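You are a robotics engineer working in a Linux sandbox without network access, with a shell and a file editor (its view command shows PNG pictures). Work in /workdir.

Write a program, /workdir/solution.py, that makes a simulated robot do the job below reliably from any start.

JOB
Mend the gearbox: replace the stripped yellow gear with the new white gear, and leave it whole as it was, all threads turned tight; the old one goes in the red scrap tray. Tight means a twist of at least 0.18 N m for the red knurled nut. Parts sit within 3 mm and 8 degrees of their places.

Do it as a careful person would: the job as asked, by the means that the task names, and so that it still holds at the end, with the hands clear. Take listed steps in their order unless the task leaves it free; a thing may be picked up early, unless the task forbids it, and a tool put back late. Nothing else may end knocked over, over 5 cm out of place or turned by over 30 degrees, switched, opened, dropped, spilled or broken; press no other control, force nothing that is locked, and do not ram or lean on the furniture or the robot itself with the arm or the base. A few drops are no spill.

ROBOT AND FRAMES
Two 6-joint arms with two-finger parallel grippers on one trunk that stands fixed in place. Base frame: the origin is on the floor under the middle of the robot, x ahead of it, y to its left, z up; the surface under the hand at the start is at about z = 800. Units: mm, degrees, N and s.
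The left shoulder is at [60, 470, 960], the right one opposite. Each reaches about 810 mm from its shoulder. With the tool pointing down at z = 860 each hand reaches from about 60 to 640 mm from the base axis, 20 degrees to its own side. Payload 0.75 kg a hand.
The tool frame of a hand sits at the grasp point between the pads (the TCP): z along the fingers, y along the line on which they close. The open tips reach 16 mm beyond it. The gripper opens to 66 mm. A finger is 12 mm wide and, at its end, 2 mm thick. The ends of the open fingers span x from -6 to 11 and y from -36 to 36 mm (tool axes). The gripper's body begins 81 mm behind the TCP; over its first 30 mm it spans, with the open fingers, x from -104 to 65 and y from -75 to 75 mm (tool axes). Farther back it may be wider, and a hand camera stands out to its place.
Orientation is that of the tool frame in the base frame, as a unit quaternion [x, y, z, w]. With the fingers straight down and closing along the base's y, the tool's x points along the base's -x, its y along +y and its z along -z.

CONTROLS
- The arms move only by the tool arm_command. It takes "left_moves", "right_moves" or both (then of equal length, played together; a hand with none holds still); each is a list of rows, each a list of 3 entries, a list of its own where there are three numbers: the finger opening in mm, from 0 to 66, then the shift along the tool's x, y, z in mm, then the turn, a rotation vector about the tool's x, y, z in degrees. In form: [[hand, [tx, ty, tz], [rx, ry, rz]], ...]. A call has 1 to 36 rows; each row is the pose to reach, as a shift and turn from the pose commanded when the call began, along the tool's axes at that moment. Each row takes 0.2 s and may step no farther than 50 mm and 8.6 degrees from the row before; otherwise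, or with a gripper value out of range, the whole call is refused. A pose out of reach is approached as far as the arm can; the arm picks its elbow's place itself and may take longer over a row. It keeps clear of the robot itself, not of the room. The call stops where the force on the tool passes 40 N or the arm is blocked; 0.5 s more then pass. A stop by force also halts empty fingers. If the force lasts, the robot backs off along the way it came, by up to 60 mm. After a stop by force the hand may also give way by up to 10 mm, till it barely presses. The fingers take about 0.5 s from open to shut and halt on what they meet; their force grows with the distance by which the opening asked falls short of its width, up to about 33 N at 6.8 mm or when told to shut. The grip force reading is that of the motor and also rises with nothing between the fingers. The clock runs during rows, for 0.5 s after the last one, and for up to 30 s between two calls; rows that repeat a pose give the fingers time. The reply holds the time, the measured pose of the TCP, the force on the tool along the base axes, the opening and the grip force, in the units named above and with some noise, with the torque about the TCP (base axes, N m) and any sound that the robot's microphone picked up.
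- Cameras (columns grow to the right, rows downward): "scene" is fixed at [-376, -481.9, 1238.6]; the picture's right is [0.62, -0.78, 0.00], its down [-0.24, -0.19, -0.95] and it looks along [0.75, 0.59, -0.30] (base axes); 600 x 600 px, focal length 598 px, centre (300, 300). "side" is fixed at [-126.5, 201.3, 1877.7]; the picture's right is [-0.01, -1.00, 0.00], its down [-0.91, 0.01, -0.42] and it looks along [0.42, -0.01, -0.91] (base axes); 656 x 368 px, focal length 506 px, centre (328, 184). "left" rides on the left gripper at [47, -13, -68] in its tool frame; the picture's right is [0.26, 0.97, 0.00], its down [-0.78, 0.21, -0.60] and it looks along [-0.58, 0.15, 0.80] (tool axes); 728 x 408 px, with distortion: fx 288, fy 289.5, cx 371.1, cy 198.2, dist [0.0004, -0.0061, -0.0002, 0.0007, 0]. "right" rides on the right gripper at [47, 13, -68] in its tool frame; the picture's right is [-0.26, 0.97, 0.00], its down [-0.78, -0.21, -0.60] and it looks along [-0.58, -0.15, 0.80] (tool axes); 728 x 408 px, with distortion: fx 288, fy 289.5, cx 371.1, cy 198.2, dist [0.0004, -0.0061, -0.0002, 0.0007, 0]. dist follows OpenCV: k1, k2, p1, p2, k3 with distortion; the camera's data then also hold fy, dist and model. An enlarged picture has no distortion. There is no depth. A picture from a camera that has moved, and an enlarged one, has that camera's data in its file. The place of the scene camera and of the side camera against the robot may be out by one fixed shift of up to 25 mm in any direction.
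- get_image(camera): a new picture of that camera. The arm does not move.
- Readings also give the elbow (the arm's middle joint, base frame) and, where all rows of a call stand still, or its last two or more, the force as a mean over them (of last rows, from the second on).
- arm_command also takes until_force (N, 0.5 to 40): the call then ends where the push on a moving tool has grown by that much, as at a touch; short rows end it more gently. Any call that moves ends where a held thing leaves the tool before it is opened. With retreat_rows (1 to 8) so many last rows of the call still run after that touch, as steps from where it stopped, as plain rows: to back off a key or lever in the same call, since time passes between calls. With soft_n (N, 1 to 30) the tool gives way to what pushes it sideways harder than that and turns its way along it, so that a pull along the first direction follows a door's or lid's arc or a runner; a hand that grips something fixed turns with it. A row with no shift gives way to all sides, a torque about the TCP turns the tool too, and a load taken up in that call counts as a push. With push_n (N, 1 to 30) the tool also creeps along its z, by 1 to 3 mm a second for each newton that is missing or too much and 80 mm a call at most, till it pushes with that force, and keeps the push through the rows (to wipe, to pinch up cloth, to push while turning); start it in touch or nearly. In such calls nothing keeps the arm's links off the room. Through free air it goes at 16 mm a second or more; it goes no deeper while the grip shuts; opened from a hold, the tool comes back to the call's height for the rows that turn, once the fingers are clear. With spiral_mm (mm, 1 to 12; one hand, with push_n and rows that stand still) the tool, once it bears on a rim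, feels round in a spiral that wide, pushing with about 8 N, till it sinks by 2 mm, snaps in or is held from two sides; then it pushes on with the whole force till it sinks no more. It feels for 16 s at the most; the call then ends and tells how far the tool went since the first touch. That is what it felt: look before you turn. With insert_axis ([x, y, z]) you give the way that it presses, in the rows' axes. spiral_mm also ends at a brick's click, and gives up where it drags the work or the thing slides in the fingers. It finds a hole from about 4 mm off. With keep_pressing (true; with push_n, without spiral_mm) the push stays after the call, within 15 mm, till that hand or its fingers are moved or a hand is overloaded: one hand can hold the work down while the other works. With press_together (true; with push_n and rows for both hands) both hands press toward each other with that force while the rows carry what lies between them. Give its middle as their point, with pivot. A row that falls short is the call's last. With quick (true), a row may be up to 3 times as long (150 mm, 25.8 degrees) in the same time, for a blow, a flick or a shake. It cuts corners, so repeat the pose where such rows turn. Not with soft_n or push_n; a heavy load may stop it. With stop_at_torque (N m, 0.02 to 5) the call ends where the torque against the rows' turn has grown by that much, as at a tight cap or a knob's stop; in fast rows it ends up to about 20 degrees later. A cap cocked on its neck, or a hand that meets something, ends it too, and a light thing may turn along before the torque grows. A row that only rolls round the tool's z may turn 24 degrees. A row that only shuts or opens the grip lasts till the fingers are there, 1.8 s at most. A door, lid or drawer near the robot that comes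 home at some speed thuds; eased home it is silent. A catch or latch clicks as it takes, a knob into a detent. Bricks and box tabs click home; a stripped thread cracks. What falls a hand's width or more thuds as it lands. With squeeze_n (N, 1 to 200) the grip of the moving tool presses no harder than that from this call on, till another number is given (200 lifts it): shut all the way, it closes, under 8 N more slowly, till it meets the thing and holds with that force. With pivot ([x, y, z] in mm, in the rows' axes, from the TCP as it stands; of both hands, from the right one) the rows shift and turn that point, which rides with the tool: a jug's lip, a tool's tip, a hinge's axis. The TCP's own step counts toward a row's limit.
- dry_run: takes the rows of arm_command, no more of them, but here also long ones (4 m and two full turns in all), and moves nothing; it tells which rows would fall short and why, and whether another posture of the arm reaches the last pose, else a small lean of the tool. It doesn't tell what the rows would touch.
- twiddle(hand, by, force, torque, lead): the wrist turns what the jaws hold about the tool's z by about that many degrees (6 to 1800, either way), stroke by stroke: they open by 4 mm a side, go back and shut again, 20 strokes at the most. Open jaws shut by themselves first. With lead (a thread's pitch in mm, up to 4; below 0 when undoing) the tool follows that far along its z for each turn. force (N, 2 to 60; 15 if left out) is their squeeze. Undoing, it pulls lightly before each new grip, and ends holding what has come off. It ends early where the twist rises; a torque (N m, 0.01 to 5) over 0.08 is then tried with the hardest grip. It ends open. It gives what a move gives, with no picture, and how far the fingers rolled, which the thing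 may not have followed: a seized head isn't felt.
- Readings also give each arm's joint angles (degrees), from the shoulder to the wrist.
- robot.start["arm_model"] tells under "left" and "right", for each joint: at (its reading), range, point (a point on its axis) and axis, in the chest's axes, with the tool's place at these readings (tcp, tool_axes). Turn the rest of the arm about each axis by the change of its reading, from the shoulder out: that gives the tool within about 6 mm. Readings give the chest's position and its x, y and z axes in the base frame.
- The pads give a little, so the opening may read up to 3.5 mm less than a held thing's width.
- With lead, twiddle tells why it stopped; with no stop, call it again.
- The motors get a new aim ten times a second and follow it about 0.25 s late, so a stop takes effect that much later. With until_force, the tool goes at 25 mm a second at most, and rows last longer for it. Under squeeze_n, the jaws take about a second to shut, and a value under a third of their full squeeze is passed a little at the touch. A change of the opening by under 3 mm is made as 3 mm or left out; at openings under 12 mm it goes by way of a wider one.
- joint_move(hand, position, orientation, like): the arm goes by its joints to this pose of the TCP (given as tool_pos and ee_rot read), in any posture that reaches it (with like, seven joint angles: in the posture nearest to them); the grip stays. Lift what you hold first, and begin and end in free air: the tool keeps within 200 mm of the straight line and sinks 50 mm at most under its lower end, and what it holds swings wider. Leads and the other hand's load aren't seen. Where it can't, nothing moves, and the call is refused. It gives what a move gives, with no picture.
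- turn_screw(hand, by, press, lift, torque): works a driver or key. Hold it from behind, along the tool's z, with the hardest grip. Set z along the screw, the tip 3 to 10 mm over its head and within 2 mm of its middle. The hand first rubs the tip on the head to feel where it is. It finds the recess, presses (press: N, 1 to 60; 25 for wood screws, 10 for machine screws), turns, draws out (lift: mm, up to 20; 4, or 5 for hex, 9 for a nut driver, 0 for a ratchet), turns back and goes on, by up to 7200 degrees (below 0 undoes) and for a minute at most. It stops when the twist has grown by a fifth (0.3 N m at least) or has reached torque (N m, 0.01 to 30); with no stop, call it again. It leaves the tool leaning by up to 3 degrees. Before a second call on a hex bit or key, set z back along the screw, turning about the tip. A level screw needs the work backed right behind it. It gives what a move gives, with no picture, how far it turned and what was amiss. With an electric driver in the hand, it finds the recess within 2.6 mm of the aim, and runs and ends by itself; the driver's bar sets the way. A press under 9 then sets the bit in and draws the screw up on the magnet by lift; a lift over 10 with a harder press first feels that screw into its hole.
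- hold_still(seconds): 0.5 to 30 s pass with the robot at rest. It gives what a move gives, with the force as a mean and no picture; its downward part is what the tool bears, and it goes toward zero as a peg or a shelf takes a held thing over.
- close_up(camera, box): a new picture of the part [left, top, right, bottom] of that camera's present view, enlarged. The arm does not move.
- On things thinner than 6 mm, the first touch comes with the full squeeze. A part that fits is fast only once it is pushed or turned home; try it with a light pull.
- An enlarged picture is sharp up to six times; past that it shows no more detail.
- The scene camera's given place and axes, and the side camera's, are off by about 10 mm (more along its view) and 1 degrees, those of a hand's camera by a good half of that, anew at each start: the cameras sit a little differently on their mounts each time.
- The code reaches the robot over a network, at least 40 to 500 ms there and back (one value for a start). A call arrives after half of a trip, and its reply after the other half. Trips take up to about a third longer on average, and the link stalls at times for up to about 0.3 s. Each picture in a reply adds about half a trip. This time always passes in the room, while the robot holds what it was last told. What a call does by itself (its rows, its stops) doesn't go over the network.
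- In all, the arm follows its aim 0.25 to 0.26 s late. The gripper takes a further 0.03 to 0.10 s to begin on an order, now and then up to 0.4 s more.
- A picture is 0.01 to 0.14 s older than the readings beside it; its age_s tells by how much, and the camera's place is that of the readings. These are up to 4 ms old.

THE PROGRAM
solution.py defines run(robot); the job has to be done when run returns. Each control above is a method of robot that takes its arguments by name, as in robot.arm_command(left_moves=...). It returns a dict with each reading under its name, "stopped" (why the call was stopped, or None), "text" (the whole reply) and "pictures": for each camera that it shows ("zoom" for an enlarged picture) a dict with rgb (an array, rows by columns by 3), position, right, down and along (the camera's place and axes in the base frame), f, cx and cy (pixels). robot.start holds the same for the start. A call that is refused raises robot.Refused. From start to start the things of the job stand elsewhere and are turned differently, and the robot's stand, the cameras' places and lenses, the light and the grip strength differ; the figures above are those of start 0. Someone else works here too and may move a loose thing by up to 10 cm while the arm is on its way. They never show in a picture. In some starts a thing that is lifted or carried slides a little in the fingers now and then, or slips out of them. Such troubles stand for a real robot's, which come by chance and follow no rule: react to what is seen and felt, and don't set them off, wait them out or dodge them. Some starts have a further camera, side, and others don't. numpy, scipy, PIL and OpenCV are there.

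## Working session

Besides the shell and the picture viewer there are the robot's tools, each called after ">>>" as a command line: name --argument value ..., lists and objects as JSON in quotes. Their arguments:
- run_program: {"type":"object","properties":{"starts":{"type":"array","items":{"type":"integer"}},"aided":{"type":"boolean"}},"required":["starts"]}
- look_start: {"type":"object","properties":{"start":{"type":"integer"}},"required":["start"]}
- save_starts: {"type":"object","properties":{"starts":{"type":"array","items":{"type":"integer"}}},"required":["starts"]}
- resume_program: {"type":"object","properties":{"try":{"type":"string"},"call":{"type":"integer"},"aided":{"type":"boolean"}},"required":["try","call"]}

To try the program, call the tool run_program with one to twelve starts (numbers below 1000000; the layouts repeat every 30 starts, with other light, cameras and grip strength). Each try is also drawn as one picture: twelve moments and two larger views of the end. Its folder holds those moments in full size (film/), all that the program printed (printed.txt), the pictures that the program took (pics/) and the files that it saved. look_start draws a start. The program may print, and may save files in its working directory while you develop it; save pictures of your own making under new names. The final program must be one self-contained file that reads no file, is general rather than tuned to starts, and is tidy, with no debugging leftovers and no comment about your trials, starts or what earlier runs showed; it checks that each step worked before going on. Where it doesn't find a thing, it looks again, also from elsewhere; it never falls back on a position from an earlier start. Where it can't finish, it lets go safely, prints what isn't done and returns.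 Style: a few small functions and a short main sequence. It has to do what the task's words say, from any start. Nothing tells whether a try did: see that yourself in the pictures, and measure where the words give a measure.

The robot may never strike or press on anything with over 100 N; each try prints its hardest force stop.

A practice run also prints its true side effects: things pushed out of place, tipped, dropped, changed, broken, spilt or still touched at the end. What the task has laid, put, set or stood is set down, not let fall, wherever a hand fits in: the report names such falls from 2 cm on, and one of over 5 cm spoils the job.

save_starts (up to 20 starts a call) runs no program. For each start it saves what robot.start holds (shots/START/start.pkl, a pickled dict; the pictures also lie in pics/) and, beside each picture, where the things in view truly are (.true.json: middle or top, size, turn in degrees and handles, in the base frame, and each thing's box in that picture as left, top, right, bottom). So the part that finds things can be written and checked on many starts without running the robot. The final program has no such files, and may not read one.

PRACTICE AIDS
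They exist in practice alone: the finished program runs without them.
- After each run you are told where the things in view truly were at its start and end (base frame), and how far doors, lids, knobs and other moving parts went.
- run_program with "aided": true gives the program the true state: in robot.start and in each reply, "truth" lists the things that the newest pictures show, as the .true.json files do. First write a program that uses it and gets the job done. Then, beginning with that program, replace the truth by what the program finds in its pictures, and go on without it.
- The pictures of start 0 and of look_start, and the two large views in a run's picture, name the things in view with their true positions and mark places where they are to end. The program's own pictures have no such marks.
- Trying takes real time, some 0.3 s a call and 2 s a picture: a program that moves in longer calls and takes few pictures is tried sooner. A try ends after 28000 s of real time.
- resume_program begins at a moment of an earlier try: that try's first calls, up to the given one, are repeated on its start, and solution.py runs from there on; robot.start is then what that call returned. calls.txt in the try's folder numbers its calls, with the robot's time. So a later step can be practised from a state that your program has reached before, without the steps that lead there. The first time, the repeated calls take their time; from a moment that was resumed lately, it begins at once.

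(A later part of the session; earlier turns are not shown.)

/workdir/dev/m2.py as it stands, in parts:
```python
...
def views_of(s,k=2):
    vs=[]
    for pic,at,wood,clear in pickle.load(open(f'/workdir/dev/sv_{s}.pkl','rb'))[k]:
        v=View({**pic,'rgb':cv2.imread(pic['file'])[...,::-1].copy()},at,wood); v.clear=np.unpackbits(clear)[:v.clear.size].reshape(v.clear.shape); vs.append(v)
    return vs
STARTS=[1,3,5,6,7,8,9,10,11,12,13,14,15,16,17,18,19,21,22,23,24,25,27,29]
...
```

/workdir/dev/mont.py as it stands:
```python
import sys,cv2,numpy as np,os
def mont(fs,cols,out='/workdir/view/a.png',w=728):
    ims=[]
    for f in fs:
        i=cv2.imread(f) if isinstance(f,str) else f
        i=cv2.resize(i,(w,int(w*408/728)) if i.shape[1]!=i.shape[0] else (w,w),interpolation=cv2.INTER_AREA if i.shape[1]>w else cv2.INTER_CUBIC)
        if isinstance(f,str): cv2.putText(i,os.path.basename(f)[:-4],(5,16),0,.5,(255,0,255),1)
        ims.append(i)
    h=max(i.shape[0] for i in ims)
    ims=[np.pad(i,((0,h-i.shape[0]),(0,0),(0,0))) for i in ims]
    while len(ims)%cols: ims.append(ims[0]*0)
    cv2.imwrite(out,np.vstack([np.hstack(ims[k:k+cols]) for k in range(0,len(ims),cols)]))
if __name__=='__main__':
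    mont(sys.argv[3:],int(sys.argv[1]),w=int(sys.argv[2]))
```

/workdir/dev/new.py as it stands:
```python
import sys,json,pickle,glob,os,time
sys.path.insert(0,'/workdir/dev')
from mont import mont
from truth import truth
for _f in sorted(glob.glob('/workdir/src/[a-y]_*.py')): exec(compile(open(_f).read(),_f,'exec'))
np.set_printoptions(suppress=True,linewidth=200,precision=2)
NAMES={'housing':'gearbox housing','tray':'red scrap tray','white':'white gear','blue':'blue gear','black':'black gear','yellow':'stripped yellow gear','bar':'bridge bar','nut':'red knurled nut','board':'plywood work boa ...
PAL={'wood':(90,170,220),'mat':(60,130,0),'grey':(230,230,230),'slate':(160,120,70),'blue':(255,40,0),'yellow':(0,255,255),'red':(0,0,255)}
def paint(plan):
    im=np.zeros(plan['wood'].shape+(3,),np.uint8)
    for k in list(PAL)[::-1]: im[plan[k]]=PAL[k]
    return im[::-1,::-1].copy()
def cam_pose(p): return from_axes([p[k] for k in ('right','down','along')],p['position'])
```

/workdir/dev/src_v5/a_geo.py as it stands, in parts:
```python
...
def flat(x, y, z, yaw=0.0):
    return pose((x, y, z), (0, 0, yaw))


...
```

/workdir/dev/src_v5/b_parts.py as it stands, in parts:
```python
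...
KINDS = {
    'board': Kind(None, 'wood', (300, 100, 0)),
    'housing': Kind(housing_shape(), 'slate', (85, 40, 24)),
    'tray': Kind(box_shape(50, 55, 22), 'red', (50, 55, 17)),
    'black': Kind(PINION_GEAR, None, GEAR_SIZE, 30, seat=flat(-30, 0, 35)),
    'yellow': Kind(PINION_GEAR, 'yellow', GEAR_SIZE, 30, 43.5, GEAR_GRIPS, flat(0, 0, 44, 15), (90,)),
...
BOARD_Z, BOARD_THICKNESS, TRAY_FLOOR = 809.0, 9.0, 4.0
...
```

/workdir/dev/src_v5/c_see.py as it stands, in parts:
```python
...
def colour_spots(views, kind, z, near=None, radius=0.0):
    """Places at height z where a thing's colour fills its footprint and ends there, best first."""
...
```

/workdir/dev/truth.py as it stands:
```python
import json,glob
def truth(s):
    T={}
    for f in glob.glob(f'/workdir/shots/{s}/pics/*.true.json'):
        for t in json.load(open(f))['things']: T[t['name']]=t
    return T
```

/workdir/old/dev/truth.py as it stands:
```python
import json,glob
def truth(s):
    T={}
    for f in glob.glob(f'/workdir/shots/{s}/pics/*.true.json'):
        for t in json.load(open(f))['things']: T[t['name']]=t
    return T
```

```bash
cd /workdir && sed -n 1,290p src/e_job.py
```

```text
# ---------------------------------------------------------------- the bench and finding things on it

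class Bench:
    """Where the things were last seen."""

    def __init__(self, robot):
        self.arms = [Arm(robot, 'left'), Arm(robot, 'right')]
        self.loose = {}
        self.mounted = {name: KINDS[name].seat for name in ('black', 'yellow', 'blue', 'bar', 'nut')}
        self.board, self.ends = None, []      # ends: how far the free mat goes on beyond the board, either way
        self.blocked = np.zeros((0, 3))       # spots that turned out not to be free

    def place(self, name):
        return self.loose['housing'] @ self.mounted[name] if name in self.mounted else self.loose[name]

    def put(self, name, place):
        """Note that a part is off its shaft, and where."""
        self.mounted.pop(name, None)
        self.loose[name] = place

    def mount(self, name, height=0.0):
        """Note that a part is on its shaft, and how high over its seat."""
        self.loose.pop(name, None)
        self.mounted[name] = up(height) @ KINDS[name].seat

    def height(self, name):
        return self.mounted[name][2, 3] - KINDS[name].seat[2, 3]

    def holder(self):
        return next((arm for arm in self.arms if arm.load), None)

    def call(self, arm):
        """Make room for an arm."""
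        for other in self.arms:
            if other is not arm:
                other.rest()
        return arm

    def gearbox(self):
        shape = Shape().add(KINDS['housing'].shape, np.eye(4))
        for name, place in self.mounted.items():
            part = KINDS[name].shape
            shape.add(part if name == 'bar' else Shape(*part.solids), place)
        return shape

    def obstacles(self, but):
        """Points on all that a hand or a part must keep clear of."""
        points = [apply(self.place(name), KINDS[name].shape.edges[::3, :3])
                  for name in [*self.loose, *self.mounted] if name != but]
        wall = lattice(self.ends, span(120, 15), np.arange(0, 280, 15))
        return np.concatenate(points + [apply(self.board, wall), self.blocked])

    def within(self, place):
        """Whether a place lies in the stretch of the bench where the job is done."""
        x, y, _ = apply(inv(self.board), place[:3, 3])
        return self.ends[0] + 25 < x < self.ends[1] - 25 and abs(y) < 190

    def ground(self, place):
        """The height of the board or the mat under a place."""
        return BOARD_Z - BOARD_THICKNESS * (beyond(KINDS['board'], apply(inv(self.board), place[:3, 3])) > 0)


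def nearest_yaw(spot, kind, last):
    """A colour spot turned, as far as the thing's symmetry allows, like the thing's last place."""
    return spot @ spin(180 * round(wrap(yaw_of(last) - yaw_of(spot)) / 180) if not kind.pitch else yaw_of(last))


def fit_gearbox(bench, arm, view, guess, half):
    shifts = lattice(span(half, half / 8), span(half, half / 8), span(0.7 * half, 3))
    places, tilt = [guess @ spin(yaw) for yaw in span(half / 2, 2)], 1 if arm.levelled else 4
    return find([view], bench.gearbox(), places, shifts, (10, 10, 10, tilt, tilt, 4))


def sight_housing(bench, arm, view, guess):
    """Fit the gearbox near a guess and level the arm by it."""
    share, place = fit_gearbox(bench, arm, view, guess, 16)
    if share < 0.5:
        return False
    place = arm.level(place)
    bench.loose['housing'] = flat(*apply(place, (0, 0, 70))[:2], BOARD_Z, yaw_of(place))
    return True


def sight(bench, arm, view, name, near, radius):
    """Find a thing that stands within a radius of a place, by its colour and then by its edges."""
    kind = KINDS[name]
    for score, spot in colour_spots([view], kind, near[2, 3], near, radius):
        spot = nearest_yaw(spot, kind, near)
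        if name == 'housing':
            if sight_housing(bench, arm, view, facing_blue(view, spot) if 'blue' in bench.mounted else spot):
                return True
        elif name == 'tray':
            if score > 0.95:
                bench.loose[name] = spot
                return True
        else:
            share, place = measure(arm, view, kind, [spot], lattice(span(6, 1), span(6, 1), span(9, 3)), 2)
            if share > 0.5:
                bench.loose[name] = flat(*place[:3, 3], yaw_of(place))
                return True
    return False


def facing_blue(view, spot):
    """A colour spot of the housing, turned so that its x axis points to the blue gear."""
    blue = [view.colours(apply(spot, lattice(x + span(25, 2), span(30, 2), 58)))['blue'].sum() for x in (35, -35)]
    return spot @ spin(180 * (blue[1] > blue[0]))


def candidates(bench, name, views):
    """The places on the bench that look most like a thing in any of some views."""
    spots = [spot for view in views for spot in colour_spots([view], KINDS[name], BOARD_Z, bench.board, 600)]
    return sorted((spot for spot in spots if bench.within(spot[1])), key=lambda spot: -spot[0])


def look_at(bench, arm, name, spot):
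    """Have a closer look at a spot for a thing."""
    viewpoint = arm.facing(up(20) @ spot, 260 if name in ('housing', 'tray') else 200)
    return sight(bench, arm, arm.look(viewpoint), name, spot, 50)


def make_sure(bench, arm, name, views):
    """Go and look at what looks like a thing in some views."""
    return any(look_at(bench, arm, name, nearest_yaw(spot, KINDS[name], bench.loose.get(name, spot)))
               for _, spot in candidates(bench, name, views)[:2])


def hunt(bench, name, arms=None):
    """Look for a thing from more and more viewpoints."""
    last = bench.loose.get(name, bench.board)
    for arm in arms or [bench.holder()] * bool(bench.holder()) or sorted(bench.arms, key=lambda a: -a.slack(last @ DOWN)):
        viewpoints = [arm.facing(last, 300, yaw) for yaw in (0, -50 * arm.sign)]
        for viewpoint in viewpoints + [arm.overview(pitch, y) for y in (170, 20) for pitch in PITCHES]:
            if make_sure(bench, arm, name, [bench.call(arm).look(viewpoint)]):
                return
    raise Stuck(f'the {name} cannot be found')


def map_board(bench, views):
    """Find the board, and how far the mat is clear across its whole width beyond each end."""
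    boards = colour_spots(views, KINDS['board'], BOARD_Z, flat(350, 0, 0), 300)
    if not boards:
        raise Stuck('the board cannot be found')
    bench.board, bench.ends = boards[0][1], []
    for way in (-1, 1):
        for reach in range(320, 700, 10):
            line = apply(bench.board, lattice(way * reach, span(85, 5), -BOARD_THICKNESS))
            if np.any([view.colours(line)['mat'] for view in views], 0).mean() < 0.85:
                break
        bench.ends.append(way * (reach - 5))


def align(bench, arm):
    """Correct the hand's yaw: seen from a second place, the housing has to stand where it stood."""
    first, start = bench.place('housing'), arm.tool
    if sight(bench, arm, arm.look(pose((0, 120 * arm.sign, 0)) @ start), 'housing', first, 30):
        way, off = gap_between(start, arm.tool)[:3], gap_between(first, bench.place('housing'))[:3]
        arm.lean[2] += np.clip(np.degrees(np.cross(way, off)[2] / (way @ way)), -8, 8)
        bench.loose['housing'] = pose(start[:3, 3]) @ spin(arm.lean[2]) @ pose(-start[:3, 3]) @ first


def survey(bench):
    """Calibrate both arms and map the board with what stands on it."""
    views = []
    for arm in bench.arms:
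        shots = [bench.call(arm).shot(arm.overview(pitch)) for pitch in PITCHES]
        arm.calibrate(shots)
        rough = views + [arm.view(shot) for shot in shots]
        map_board(bench, rough)
        if not make_sure(bench, arm, 'housing', rough):
            hunt(bench, 'housing', [arm])
        align(bench, arm)
        views += [arm.view(shot) for shot in shots]
    map_board(bench, views)
    for name in ('tray', 'white'):
        score, bench.loose[name] = (candidates(bench, name, views) or [(0, bench.board)])[0]
        if score < 1:
            hunt(bench, name)
    return True


# ---------------------------------------------------------------- choosing hands, grips and spots

Goal = namedtuple('Goal', 'what place')       # what: 'seat', 'tray' or 'ground'


def headroom(bench, name, place):
    """How far the hand must be able to lift a part from a place."""
    above = (inv(bench.place('housing')) @ place)[:3, 3]
    return max(96 - above[2], 15) if norm(above[:2]) < 40 else 30


def best_turn(bench, arm, name, place, grip, obstacles, lift=None):
    """The cost and the tool pose of the best way to hold a part at a place; a round part may be turned by whole teeth."""
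    kind, best = KINDS[name], (np.inf, None)
    hand, lift = hand_shape(kind.width + 19), up(lift or headroom(bench, name, place))
    for yaw in range(0, 360, 30) if kind.pitch else (0,):
        tool = place @ spin(yaw) @ grip
        slack, roll = arm.slack(lift @ tool), abs(wrap(yaw_of(tool @ DOWN) - arm.heading(tool)))
        room = hand.clearance(apply(inv(tool), obstacles)) if 1 < slack < 350 and roll < 165 else 0
        if room > 5:
            cost = 100 / (room - 3) + 40 / min(slack, 40) + tilt_of(tool @ DOWN) / 4 + (roll / 100) ** 2
            best = min(best, (cost, tool), key=lambda b: b[0])
    return best


def ways_to_hold(bench, name, place, obstacles):
    """Cost, arm, grip and tool pose for each arm and grip that can have a part at a place."""
    ways = [(*best_turn(bench, arm, name, place, grip, obstacles), arm, grip)
            for arm in bench.arms for grip in KINDS[name].grips]
    return [way for way in ways if way[0] < np.inf]


def ways_to_start(bench, name, obstacles):
    arm = bench.holder()
    return [(0, arm.tool, arm, inv(arm.held))] if arm else ways_to_hold(bench, name, bench.place(name), obstacles)


def route(bench, name, ways, place, obstacles):
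    """The cheapest of some ways to hold a part that also serves at another place: cost, tool pose and arm."""
    routes = [(cost + best_turn(bench, arm, name, place, grip, obstacles)[0], tool, arm) for cost, tool, arm, grip in ways]
    return min(routes, key=lambda r: r[0], default=(np.inf, None, None))


def free_spots(bench, name, obstacles):
    """Places where a part would lie flat and apart from the other things, nearest to the housing first."""
    kind, spots, obstacles = KINDS[name], [], np.r_[obstacles, [bench.place('tray')[:3, 3]]]
    for yaw in (0,) if kind.pitch else (0, 90, 180, 270):
        along, across, _ = np.abs(apply(spin(yaw), kind.size))
        for x, y, _ in lattice(np.arange(bench.ends[0] + SWEEP, bench.ends[1] - SWEEP, 12), span(84 - across, 12), 0):
            spot = bench.board @ flat(x, y, 0, yaw)
            spot[2, 3] = bench.ground(spot)
            if abs(abs(x) - 300) > along + 14 and beyond(kind, apply(inv(spot), obstacles)).min() > 24:
                spots.append(spot)
    return sorted(spots, key=lambda spot: norm(spot[:2, 3] - bench.place('housing')[:2, 3]))


def ground_goal(bench, name, onward=None):
    """A good spot to put a part on; with `onward`, one from which a hand can take it on to there."""
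    obstacles = bench.obstacles(name)
    starts = ways_to_start(bench, name, obstacles)
    ends = ways_to_hold(bench, name, onward, obstacles) if onward is not None else []
    best, tried = (np.inf, None), 0
    for spot in free_spots(bench, name, obstacles):
        cost = route(bench, name, starts, spot, obstacles)[0] + norm(spot[:2, 3] - bench.place('housing')[:2, 3]) / 60
        if onward is not None and cost < np.inf:
            cost += route(bench, name, ends, spot, obstacles)[0]
        best, tried = min(best, (cost, spot), key=lambda b: b[0]), tried + (cost < np.inf)
        if tried > 60:
            break
    if best[1] is None:
        raise Stuck(f'no hand can bring the {name} to a free spot')
    return Goal('ground', best[1])


# ---------------------------------------------------------------- handling parts

def lookout(arm, tool):
    """A pose over a tool pose from which the camera sees what lies under it; a held bar is turned across."""
    across = np.copysign(90, wrap(yaw_of(tool @ DOWN) - arm.heading(tool))) if arm.load == 'bar' else 0
    return flat(*tool[:2, 3], TRAVEL_Z, -across) @ pose(turn=turn_of(tool)) @ pose((10 * (not across), 0, 0))


def check_housing(bench, arm, tool):
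    """Look down on the gearbox from over a tool pose and measure it anew."""
    view = arm.look(lookout(arm, tool))
    last = bench.place('housing')
    if not (sight_housing(bench, arm, view, last) or sight(bench, arm, view, 'housing', last, 130)):
        raise Missing('housing')
    if norm(gap_between(last, bench.place('housing'))) > 25:
        raise Missing()
    return arm.view(view.shot)


def check_mounted(bench, arm, name, tool):
    """Measure how high over its seat a part sits on its shaft, from a second side if need be."""
    kind = KINDS[name]
    shifts = lattice(span(2, 1), span(2, 1), np.arange(-2, kind.tips[0] - kind.seat[2, 3] + 3, 1.5))
    for yaw in (0, 90):
        view = check_housing(bench, arm, tool @ spin(yaw))
        seat = bench.place('housing') @ kind.seat
        share, place = measure(arm, view, kind, [seat], shifts, 2)
        off = gap_between(seat, place)
        if share > 0.45 and norm(off[:2]) < 3:
            if abs(off[2] - bench.height(name)) > 2.5:
                bench.mount(name, off[2])
            arm.travel(lookout(arm, tool))
            return off[2]
```

```bash
cd /workdir && sed -n 290,560p src/e_job.py; cat src/z_debug.py
```

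```text
            return off[2]
    bench.put(name, flat(*seat[:2, 3], BOARD_Z, yaw_of(seat)))
    raise Missing(name)


def reach_round(bench, arm, name, tool):
    """Bring the open fingers round a part, looking on the way; `tool` is the grip on it where it was last seen."""
    grip = inv(bench.place(name)) @ tool
    arm.opening = KINDS[name].width + 19
    if name in bench.mounted:
        check_mounted(bench, arm, name, tool)
    else:
        for z in (TRAVEL_Z, tool[2, 3] + 35):
            last = bench.place(name)
            if not sight(bench, arm, arm.look(up(z - (last @ grip)[2, 3]) @ last @ grip), name, last, 130):
                raise Missing(name)
            if norm(gap_between(last, bench.place(name))) > 25:
                raise Missing()
    tool = bench.place(name) @ grip
    arm.settle(arm.within_reach(up(min(20, headroom(bench, name, bench.place(name)))) @ tool), 2.5, 2)
    arm.settle(tool, 1.3)


def take(bench, arm, name, tool):
    """Grip a part and lift it clear."""
    reach_round(bench, bench.call(arm), name, tool)
    place = bench.place(name)
    arm.grip(0)
    if abs(arm.width - KINDS[name].width) > 4:
        arm.grip(KINDS[name].width + 19)
        raise Missing()
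    arm.load, arm.held = name, inv(arm.tool) @ place
    bench.put(name, place)
    clear = up(headroom(bench, name, place)) @ arm.tool
    arm.move(clear, 5, free=False)
    arm.settle(clear, 2.5, 2)


def holding_pose(bench, arm, place):
    tool = best_turn(bench, arm, arm.load, place, inv(arm.held), bench.obstacles(arm.load))[1]
    if tool is None:
        raise Missing()
    return tool


def rests_on(view, kind, place, goal, inner, outer):
    """Whether a band round a part's footprint shows the tray's floor, or bare board or mat, as its goal asks."""
    spots = lattice(span(100, 3), span(100, 3), 0)
    out = beyond(kind, spots)
    seen = {k: v.sum() for k, v in view.colours(apply(place, spots[(out > inner) & (out < outer)])).items()}
    return (seen['red'] if goal.what == 'tray' else max(seen['wood'], seen['mat'])) >= 0.85 * sum(seen.values())


def set_down(bench, arm, goal):
    """Put the held part on the board, the mat or the tray's floor, and see that it lies there."""
    name, kind = arm.load, KINDS[arm.load]
    tool = holding_pose(bench, arm, goal.place)
    place = tool @ arm.held
    if not rests_on(arm.look(lookout(arm, tool)), kind, place, goal, -99, 8):
        if goal.what == 'tray':
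            raise Missing('tray')
        bench.blocked = np.r_[bench.blocked, [place[:3, 3]]]
        raise Missing()
    tool = place @ inv(arm.held)
    arm.travel(up(28) @ tool)
    arm.move(up(-4) @ tool, 4, free=False)
    bench.put(name, up(goal.place[2, 3] - (arm.tool @ arm.held)[2, 3]) @ arm.release())
    arm.move(up(35) @ arm.tool, 8)
    view = arm.look()
    if not sight(bench, arm, view, name, bench.place(name), 40):
        raise Missing(name)
    if goal.what == 'tray' and not rests_on(view.block(bench.place(name), kind.shape.solids), kind, place, goal, 5, 14):
        raise Missing('tray')


def feel_onto(arm, seat, tip):
    """Touch down on a shaft's tip till the held part's bore slips over it; `seat` is the part's pose at that height."""
    bias = np.zeros(2)
    for k in range(10):
        probe = bias + (k > 3) * 1.2 * np.array([np.cos(2.4 * k), np.sin(2.4 * k)])
        arm.move(pose((*probe, -tip - 2)) @ seat @ inv(arm.held), 1.5, free=False)
        off = gap_between(seat, arm.tool @ arm.held)
        if off[2] < -tip:
            return True
        bias = (bias - 0.5 * (off[:2] - probe + bias)).clip(-4, 4)
    return False


def slip_on(bench, arm, goal):
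    """Put the held part over its shaft, down to its seat or its thread; if it won't go, put it down for a new grip."""
    name, kind = arm.load, KINDS[arm.load]
    tool = holding_pose(bench, arm, goal.place)
    turn = inv(goal.place) @ tool @ arm.held
    check_housing(bench, arm, tool)
    seat = bench.place('housing') @ kind.seat @ turn
    tips = [up(tip - kind.seat[2, 3]) @ seat for tip in kind.tips]
    arm.travel(up(12) @ tips[0] @ inv(arm.held))
    arm.settle(up(4) @ tips[0] @ inv(arm.held), 1.2)
    if not all(feel_onto(arm, tip, 1 if name == 'nut' else 2) for tip in tips):
        arm.move(up(12) @ tips[0] @ inv(arm.held), 4, free=False)
        set_down(bench, arm, ground_goal(bench, name, goal.place))
        raise Missing()
    off, lowest = gap_between(seat, arm.tool @ arm.held), NUT_RISE * (name == 'nut')
    arm.move(pose((*off[:2] / 2, lowest - 3)) @ seat @ inv(arm.held), 4, free=False)
    arm.release()
    bench.mount(name, lowest)
    arm.move(up(headroom(bench, name, seat)) @ arm.tool, 8)
    if check_mounted(bench, arm, name, tool) > lowest + (1.7 if name == 'nut' else 2.5):
        raise Missing()


def goal_of(bench, name, what):
    if what == 'seat':
        return Goal(what, bench.place('housing') @ KINDS[name].seat)
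    return Goal(what, up(TRAY_FLOOR) @ bench.place('tray')) if what == 'tray' else ground_goal(bench, name)


def carry(bench, name, what):
    """Carry a part to its goal, or else to a spot from which the other hand can; tells whether it is there."""
    goal, obstacles = goal_of(bench, name, what), bench.obstacles(name)
    starts = ways_to_start(bench, name, obstacles)
    if route(bench, name, starts, goal.place, obstacles)[0] == np.inf:
        goal = ground_goal(bench, name, goal.place)
    _, tool, arm = route(bench, name, starts, goal.place, obstacles)
    if not arm.load:
        take(bench, arm, name, tool)
    if goal.what == 'tray' and not look_at(bench, arm, 'tray', bench.place('tray')):
        raise Missing('tray')
    put_down = slip_on if goal.what == 'seat' else set_down
    put_down(bench, arm, goal if goal.what == 'ground' else goal_of(bench, name, what))
    return goal.what == what


def persist(bench, attempt, *args):
    """Repeat an attempt till it works, looking for whatever goes missing or slips from the fingers."""
    for _ in range(12):
        try:
            if attempt(bench, *args):
                return
        except Missing as missing:
            name, place = missing.name, missing.place
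            if place is not None and norm(gap_between(goal_of(bench, name, 'seat').place, place)[:2]) < 5:
                bench.mount(name)
            elif name:
                if place is not None:
                    bench.put(name, flat(*place[:2, 3], BOARD_Z, yaw_of(place)))
                hunt(bench, name)
    raise Stuck('it does not work, try after try')


# ---------------------------------------------------------------- the nut

NUT, NUT_GRIP = KINDS['nut'], grips(19.5, pad=0)[0]
STROKE = 290.0
TIGHT = 0.24        # N m: the twist asked for, with a margin for the reading's noise


def hand_on_nut(bench):
    """Bring open fingers upright round the nut; returns their arm."""
    seat, obstacles = goal_of(bench, 'nut', 'seat').place, bench.obstacles('nut')
    ways = [(*best_turn(bench, arm, 'nut', seat, NUT_GRIP, obstacles, 5), arm) for arm in bench.arms]
    _, tool, arm = min(ways, key=lambda way: way[0])
    if tool is None:
        raise Stuck('no hand reaches the nut')
    arm.opening = 40
    check_mounted(bench, bench.call(arm), 'nut', tool)
    tool = bench.place('nut') @ inv(seat) @ tool
    arm.move(arm.within_reach(up(12) @ tool), 10)
    arm.move(tool, 8)
    return arm


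def grip_nut(bench, arm, roll):
    """Open, roll the wrist to an angle, centre the fingers on the nut as the camera shows it, and shut them."""
    arm.grip(40)
    arm.roll(roll - arm.q[5])
    last = bench.place('nut')
    share, place = measure(arm, arm.look(), NUT, [last], lattice(span(7, 1), span(7, 1), span(3, 1.5)), 2)
    if share < 0.45:
        raise Missing()
    bench.loose['housing'] = pose(gap_between(last, place)[:3] * [1, 1, 0]) @ bench.place('housing')
    arm.settle(flat(*bench.place('nut')[:3, 3], yaw_of(arm.tool @ DOWN)) @ NUT_GRIP, 1.2)
    arm.grip(0)
    if abs(arm.width - NUT.width) > 2:
        arm.grip(40)
        raise Missing()


def turn_nut(bench, arm, angle, step, **options):
    """Turn the nut with a new grip, keeping count of its height; tells whether it turned all the way."""
    grip_nut(bench, arm, -np.sign(angle) * STROKE / 2 - 15)
    before = arm.q[5]
    done = arm.roll(angle, step, **options)
    bench.mount('nut', np.clip(bench.height('nut') + (before - arm.q[5]) / 360 * NUT_LEAD, 0, NUT_RISE))
    return done


def lift_nut(bench, arm):
    """Lift the gripped nut a little, and keep it if the gearbox stays behind."""
    start, place = arm.tool, bench.place('nut')
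    arm.load, arm.held = 'nut', inv(start) @ place
    bench.put('nut', place)
    arm.move(up(8) @ start, 2, free=False)
    view = arm.look()
    share, housing = fit_gearbox(bench, arm, view, bench.place('housing'), 12)
    if share > 0.5 and gap_between(housing @ NUT.seat, arm.tool @ arm.held)[2] > NUT_RISE + 3:
        return True
    arm.move(start, 2, free=False)
    arm.release()
    bench.mount('nut', NUT_RISE - 0.4 * NUT_LEAD)
    return False


def unscrew(bench):
    """Break the nut loose and run it off; the last stroke spans the thread's end and keeps its grip."""
    if 'nut' not in bench.mounted:
        return True
    arm = hand_on_nut(bench)
    angle = max(NUT_RISE - bench.height('nut'), 0) / NUT_LEAD * 360 + STROKE / 2 - 25
    count = int(np.ceil(angle / STROKE))
    turn_nut(bench, arm, -25, 5)
    if all(turn_nut(bench, arm, -angle / count, 23, stop_at_torque=0.17) for _ in range(count)):
        return lift_nut(bench, arm)
    arm.grip(40)
    return False


def tighten(bench):
    """Run the nut down till it bears, then turn on in small steps; tells whether it is down and tight."""
    if 'nut' not in bench.mounted:
        persist(bench, carry, 'nut', 'seat')
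    arm = hand_on_nut(bench)
    friction, best = np.mean(list(arm.twists(3))), [0, 0]
    count = int(bench.height('nut') / NUT_LEAD * 360 / STROKE + 4)
    if not all(turn_nut(bench, arm, STROKE, 9, stop_at_torque=0.12) for _ in range(count)):
        for twist in arm.twists(9):
            best = sorted(best + [twist - friction])[1:]
            if np.mean(best) > TIGHT + 0.06:
                break
    arm.grip(45)
    return np.mean(best) > TIGHT and check_mounted(bench, arm, 'nut', arm.tool) < 1.7


# ---------------------------------------------------------------- the job

def let_go(bench):
    """Set down what is still held and take the hands away."""
    for action in (lambda: bench.holder() and persist(bench, carry, bench.holder().load, 'ground'),
                   *[arm.rest for arm in bench.arms]):
        try:
            action()
        except (Stuck, Missing, bench.arms[0].robot.Refused) as error:
            print('could not clear away:', error)


def run(robot):
    bench = Bench(robot)
    steps = [('find the parts', survey), ('undo the nut', unscrew),
             ('put the nut aside', carry, 'nut', 'ground'), ('put the bar aside', carry, 'bar', 'ground'),
             ('put the blue gear aside', carry, 'blue', 'ground'), ('scrap the yellow gear', carry, 'yellow', 'tray'),
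             ('fit the white gear', carry, 'white', 'seat'), ('refit the blue gear', carry, 'blue', 'seat'),
             ('refit the bar', carry, 'bar', 'seat'), ('put the nut on', carry, 'nut', 'seat'), ('tighten the nut', tighten)]
    for k, (text, *step) in enumerate(steps):
        try:
            persist(bench, *step)
            print('done:', text)
        except (Stuck, robot.Refused) as error:
            print(f'stopped: {error}. Not done:', '; '.join(text for text, *_ in steps[k:]))
            break
    let_go(bench)


# ---------------------------------------------------------------- DEBUG (dev builds only)
import pickle, time, traceback
np.set_printoptions(suppress=True, precision=1, linewidth=220)
TRUE_NAMES = {'housing':'gearbox housing','tray':'red scrap tray','white':'white gear','blue':'blue gear','black':'black gear','yellow':'stripped yellow gear','bar':'bridge bar','nut':'red knurled nut'}
DBG = {'calls': [], 'truth': {}, 'depth': 0, 'bench': None, 'hook': None}
def P(m): return '(%.1f %.1f %.1f y%.1f t%.1f)' % (*m[:3, 3], yaw_of(m), min(tilt_of(m), 180 - tilt_of(m)))
import builtins
def log(*a, short=False):
    line = ' '.join(str(x) for x in ('%3d' % len(DBG['calls']), ' ' * DBG['depth'], *a))
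    if DBG['hook']: return DBG.get('quiet') or builtins.print(line)
    open('log.txt', 'a').write(line + '\n')
    if short: builtins.print(line[:110])
def print(*a): log(*a, short=not str(a[0]).startswith('done'))
def true_of(name):
    t = DBG['truth'].get(TRUE_NAMES.get(name))
    return '' if not t else 'T(%d %d %d y%d t%d @%d)' % (*t['centre'][:2], t['foot_top_z'][0], t['yaw'], t['tilt'], t['call'])
class Recorder:
    def __init__(self, robot):
        self.robot, self.start, self.Refused = robot, robot.start, robot.Refused
    def __getattr__(self, name):
        def call(**kw):
            r = getattr(self.robot, name)(**kw)
            DBG['calls'].append((name, kw, {**r, 'pictures': {c: {k: v for k, v in p.items() if k != 'rgb'} for c, p in (r.get('pictures') or {}).items()}}))
            DBG['last'] = r
            for t in r.get('truth') or []: DBG['truth'][t['name']] = {**t, 'call': len(DBG['calls'])}
            if r.get('stopped'): log('STOPPED', str(r['stopped'])[:150], short='torque grew' not in str(r['stopped']))
            return r
        return call
def traced(owner, name, before=None, after=None):
    f = owner[name] if isinstance(owner, dict) else getattr(owner, name)
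    def g(*a, **k):
        if before: log(name, before(*a, **k)); DBG['depth'] += 1
        try: r = f(*a, **k)
        except Missing as e:
            if before: log('MISSING', e.name, [(x.name, x.lineno) for x in traceback.extract_tb(e.__traceback__) if x.name != 'g'][-2:], short=True)
            raise
        finally: DBG['depth'] -= bool(before)
        if after: log(name, '->', after(r, *a, **k))
        return r
    owner.__setitem__(name, g) if isinstance(owner, dict) else setattr(owner, name, g)
G = globals()
def name_of(shape): return next((n for n, k in KINDS.items() if k.shape is shape and n not in ('black', 'yellow')), 'box')
def _found(r, views, shape, places, *a, **k):
    if DBG['hook']: DBG['hook'](views, shape, r)
    return '%s %.2f %s d%s' % (name_of(shape), r[0], P(r[1]), gap_between(places[len(places) // 2], r[1])[:3])
def force(arm):
    r = next(c[2] for c in DBG['calls'][::-1] if c[0] == 'arm_command')
    return 'F%s M%.2f w%.1f' % (np.array(r[arm.side + '_wrist_force']), arm.twist, arm.width)
traced(G, 'find', after=_found)
_spots = colour_spots
def colour_spots(views, kind, z, near=None, radius=0):
    r = _spots(views, kind, z, near, radius)
    if radius != 600: log('spots', kind.colour, *['%.2f%s' % (s, np.int32([*m[:2, 3], yaw_of(m)])) for s, m in r])
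    return r
traced(G, 'candidates', after=lambda r, b, name, v: name + ' ' + ' '.join('%.2f%s' % (s, np.int32([*m[:2, 3], yaw_of(m)])) for s, m in r[:5]))
traced(G, 'hunt', lambda b, name, *a: name, lambda r, b, name, *a: P(b.place(name)) + true_of(name))
traced(G, 'survey', after=lambda r, b: 'board %s ends %s' % (P(b.board), b.ends) + ''.join(' %s %s%s' % (n, P(m), true_of(n)) for n, m in b.loose.items()))
traced(G, 'take', lambda b, arm, name, tool: '%s %s tool %s %s' % (name, arm.side, P(tool), true_of(name)), lambda r, b, arm, name, tool: force(arm))
traced(G, 'reach_round', after=lambda r, b, arm, name, tool: 'part %s tool %s %s' % (P(b.place(name)), P(arm.tool), true_of(name)))
traced(G, 'set_down', lambda b, arm, goal: '%s %s %s' % (arm.load, goal.what, P(goal.place)))
traced(G, 'slip_on', lambda b, arm, goal: arm.load)
traced(G, 'check_mounted', after=lambda r, b, arm, name, tool: '%s %.1f %s %s' % (name, r, true_of(name), true_of('housing')))
traced(G, 'feel_onto', lambda arm, seat, tip: DBG.update(seat=seat) or 'off %s' % gap_between(seat, arm.tool @ arm.held), lambda r, *a: DBG.update(seat=None) or r)
traced(Arm, 'level', after=lambda r, arm, h: '%s lean %s rise %.1f' % (arm.side, arm.lean, arm.rise))
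traced(G, 'grip_nut', after=lambda r, b, arm, roll: 'nut %s off %s %s' % (P(b.place('nut')), gap_between(b.place('nut') @ NUT_GRIP, arm.tool)[:3], true_of('nut')))
traced(G, 'lift_nut', lambda b, arm: true_of('nut'), lambda r, b, arm: '%s %s %s' % (r, true_of('nut'), true_of('housing')))
traced(G, 'align', after=lambda r, b, arm: '%s yaw %.1f housing %s %s' % (arm.side, arm.lean[2], P(b.place('housing')), true_of('housing')))
traced(G, 'look_at', after=lambda r, b, arm, name, spot: '%s %s %s %s' % (name, r, P(b.loose.get(name, spot)), true_of(name)))
traced(G, 'tighten', lambda b: '', lambda r, b: r)
traced(G, 'unscrew', lambda b: '', lambda r, b: r)
traced(Arm, 'release', after=lambda r, arm: P(r))
_move, _roll, _look = Arm.move, Arm.roll, Arm.look
def move(arm, goal, step=25.0, free=True):
    q0 = arm.q.copy(); p = arm.path_to(goal, step)[0]; r = _move(arm, goal, step, free); e = gap_between(arm.tool, goal)
    DBG.setdefault('moves', []).append((arm.side, q0, p[-2], p[-1], arm.q.copy(), arm.droop.copy(), len(p), free, e))
    if DBG.get('seat') is not None: log('touch', gap_between(DBG['seat'], arm.tool @ arm.held), force(arm))
    elif not free or norm(e[:3]) > 10: log('move err', -e, force(arm), 'slack %.0f' % arm.slack(goal))
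    return r
def roll(arm, angle, step=23.0, **o):
    r = _roll(arm, angle, step, **o)
    if angle == 4: log('twist %.2f j5 %.1f w%.1f' % (arm.twist, arm.q[5], arm.width))
    if arm.opening == 0 and abs(angle) > 5: log('roll %.0f j5 %.1f' % (angle, arm.q[5]), P(arm.tool), force(arm))
    return r
def look(arm, *a):
    h = arm.held; r = _look(arm, *a)
    if arm.load: log('held', arm.load, P(arm.held), 'change', gap_between(h, arm.held))
    return r
Arm.move, Arm.roll, Arm.look = move, roll, look
_run = run
def run(robot):
    t0 = time.time()
    try: _run(Recorder(robot))
    finally:
        print('calls', len(DBG['calls']), 'pictures', sum(c[0] != 'arm_command' for c in DBG['calls']), 'real %.0f s' % (time.time() - t0), 'cpu %.0f' % time.process_time())
        if not DBG['hook']: pickle.dump(({k: v for k, v in robot.start.items() if k != 'pictures'}, DBG['calls'], DBG.get('moves')), open('record.pkl', 'wb'))
```

```bash
cd /workdir && cat dev/m2.py dev/sub.py; ls dev/ runs | head -120
```

```text
from new import *
def views_of(s,k=2):
    vs=[]
    for pic,at,wood,clear in pickle.load(open(f'/workdir/dev/sv_{s}.pkl','rb'))[k]:
        v=View({**pic,'rgb':cv2.imread(pic['file'])[...,::-1].copy()},at,wood); v.clear=np.unpackbits(clear)[:v.clear.size].reshape(v.clear.shape); vs.append(v)
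    return vs
STARTS=[1,3,5,6,7,8,9,10,11,12,13,14,15,16,17,18,19,21,22,23,24,25,27,29]
if __name__=='__main__':
    class B: pass
    for s in STARTS:
        b=B(); map_board(b,views_of(s)); T=truth(s); t=T[NAMES['board']]
        d=(inv(flat(*t['centre'][:2],809,t['yaw']+180))@b.board); lf=T.get('gearbox leaflet')
        print(s,'along %.0f across %.0f yaw %.1f'%(d[0,3],d[1,3],yaw_of(d)),b.ends,'leaflet',lf and round(lf['centre'][1]-210-b.board[1,3]))
def sub(f,a,b):
    f='/workdir/src/'+f; s=open(f).read(); assert s.count(a)>=1,(f,a); open(f,'w').write(s.replace(a,b))
def between(f,a,b,new):
    f='/workdir/src/'+f; s=open(f).read(); i=s.index(a); j=s.index(b,i) if b else len(s); open(f,'w').write(s[:i]+new+s[j:])
dev/:
006_start0.pkl
006_start20.pkl
a1.py
a2.py
a3.py
arm.py
b1.py
b2.py
b3.py
b4.py
b5.py
c1.py
c2.py
cam.py
d1.py
d2.py
d3.py
d4.py
exp.py
exp1.py
exp3.py
geo.py
hf_21_1.pkl
hf_21_10.pkl
hf_21_11.pkl
hf_21_12.pkl
hf_21_13.pkl
hf_21_14.pkl
hf_21_3.pkl
hf_21_5.pkl
hf_21_6.pkl
hf_21_7.pkl
hf_21_8.pkl
hf_21_9.pkl
k1.py
k2.py
kin.py
lay.py
m0.py
m1.pkl
m1.py
m2.py
m3.pkl
m3.py
m3f.py
m4.py
mont.py
mv.py
new.py
parts.py
pic.py
replay.py
seqs.pkl
src_v3
src_v4
src_v5
sub.py
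sv_1.pkl
sv_10.pkl
sv_11.pkl
sv_12.pkl
sv_13.pkl
sv_14.pkl
sv_15.pkl
sv_16.pkl
sv_17.pkl
sv_18.pkl
sv_19.pkl
sv_21.pkl
sv_22.pkl
sv_23.pkl
sv_24.pkl
sv_25.pkl
sv_27.pkl
sv_29.pkl
sv_3.pkl
sv_5.pkl
sv_6.pkl
sv_7.pkl
sv_8.pkl
sv_9.pkl
tools.py
truth.py
tw.py
txt.py

runs:
003_start0
004_start0
005_start0
006_start0
006_start20
007_start0
007_start20
008_start20
009_start0
010_start0
011_start0
012_start0
012_start20
013_start0
014_start0
015_start0
016_start0
017_start0
018_start0
018_start20
019_start0
019_start20
020_start1
020_start2
020_start20
020_start4
021_start1
021_start10
021_start11
021_start12
021_start13
```

```bash
cd /workdir/dev && export OMP_NUM_THREADS=1 && cat new.py && time python3 m2.py
```

```text
import sys,json,pickle,glob,os,time
sys.path.insert(0,'/workdir/dev')
from mont import mont
from truth import truth
for _f in sorted(glob.glob('/workdir/src/[a-y]_*.py')): exec(compile(open(_f).read(),_f,'exec'))
np.set_printoptions(suppress=True,linewidth=200,precision=2)
NAMES={'housing':'gearbox housing','tray':'red scrap tray','white':'white gear','blue':'blue gear','black':'black gear','yellow':'stripped yellow gear','bar':'bridge bar','nut':'red knurled nut','board':'plywood work board'}
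PAL={'wood':(90,170,220),'mat':(60,130,0),'grey':(230,230,230),'slate':(160,120,70),'blue':(255,40,0),'yellow':(0,255,255),'red':(0,0,255)}
def paint(plan):
    im=np.zeros(plan['wood'].shape+(3,),np.uint8)
    for k in list(PAL)[::-1]: im[plan[k]]=PAL[k]
    return im[::-1,::-1].copy()
def cam_pose(p): return from_axes([p[k] for k in ('right','down','along')],p['position'])
1 along 1 across 1 yaw 0.3 [-685, 325] leaflet None
3 along 1 across 8 yaw -1.7 [-685, 325] leaflet None
5 along -7 across 5 yaw 0.0 [-665, 315] leaflet None
6 along 8 across -1 yaw 0.7 [-315, 395] leaflet 384
7 along 2 across 8 yaw 0.7 [-655, 325] leaflet None
8 along 7 across -0 yaw 0.7 [-315, 365] leaflet None
9 along -3 across 23 yaw -1.7 [-645, 315] leaflet None
10 along -1 across -3 yaw 0.0 [-685, 345] leaflet None
11 along -3 across 9 yaw -2.0 [-595, 355] leaflet None
12 along -1 across 5 yaw 1.0 [-565, 355] leaflet None
13 along 5 across 5 yaw -1.0 [-685, 345] leaflet None
14 along 2 across 0 yaw 1.3 [-595, 335] leaflet None
15 along 2 across 2 yaw 0.7 [-685, 345] leaflet None
16 along -2 across 7 yaw 0.0 [-635, 335] leaflet None
17 along 10 across -1 yaw -0.0 [-595, 355] leaflet None
18 along 17 across 5 yaw -1.0 [-315, 315] leaflet None
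19 along -4 across 6 yaw -1.0 [-685, 395] leaflet None
21 along -1 across 9 yaw 2.7 [-315, 365] leaflet None
22 along 3 across -0 yaw -0.3 [-585, 335] leaflet None
23 along -1 across 7 yaw -1.0 [-645, 325] leaflet None
24 along 28 across 2 yaw -1.7 [-315, 385] leaflet None
25 along 3 across 8 yaw -0.7 [-685, 325] leaflet None
27 along -4 across -1 yaw -0.3 [-595, 355] leaflet None
29 along 8 across -4 yaw 0.0 [-665, 345] leaflet None
real	4m9.763s
user	4m7.434s
sys	0m1.523s
```

```bash
cd /workdir/dev && export OMP_NUM_THREADS=1 && cat > m5.py <<'E'
from m2 import *
class B: pass
out={}
for s in STARTS:
    vs=views_of(s)
    f=f'/workdir/dev/brd_{s}.pkl'
    if not os.path.exists(f):
        pickle.dump(colour_spots(vs, KINDS['board'], BOARD_Z, flat(350, 0, 0), 300)[0][1],open(f,'wb'))
E
python3 m5.py > /dev/null 2>&1 &
cd /workdir/dev; cat m3.py; python3 m3.py 24 18 6 21
```

```text
from m2 import *
ims=[]
col={'wood':(120,180,220),'mat':(60,140,40),'grey':(220,220,220),'slate':(130,110,70),'blue':(200,60,20),'yellow':(0,220,255),'red':(30,30,220)}
for s in map(int,sys.argv[1:]):
    vs=views_of(s); P=np.dstack([CELLS,np.full(CELLS.shape[:2],809)])
    for group in (vs[:3],vs[3:]):
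        im=np.zeros(CELLS.shape[:2]+(3,),np.uint8)
        for v in group[::-1]:
            at=v.index(v.project(P)); ok=v.clear[at]>0; im[ok]=v.rgb[at][ok][:,::-1]
        ims.append(im[::-1,::-1].copy())
mont(ims,2)
```

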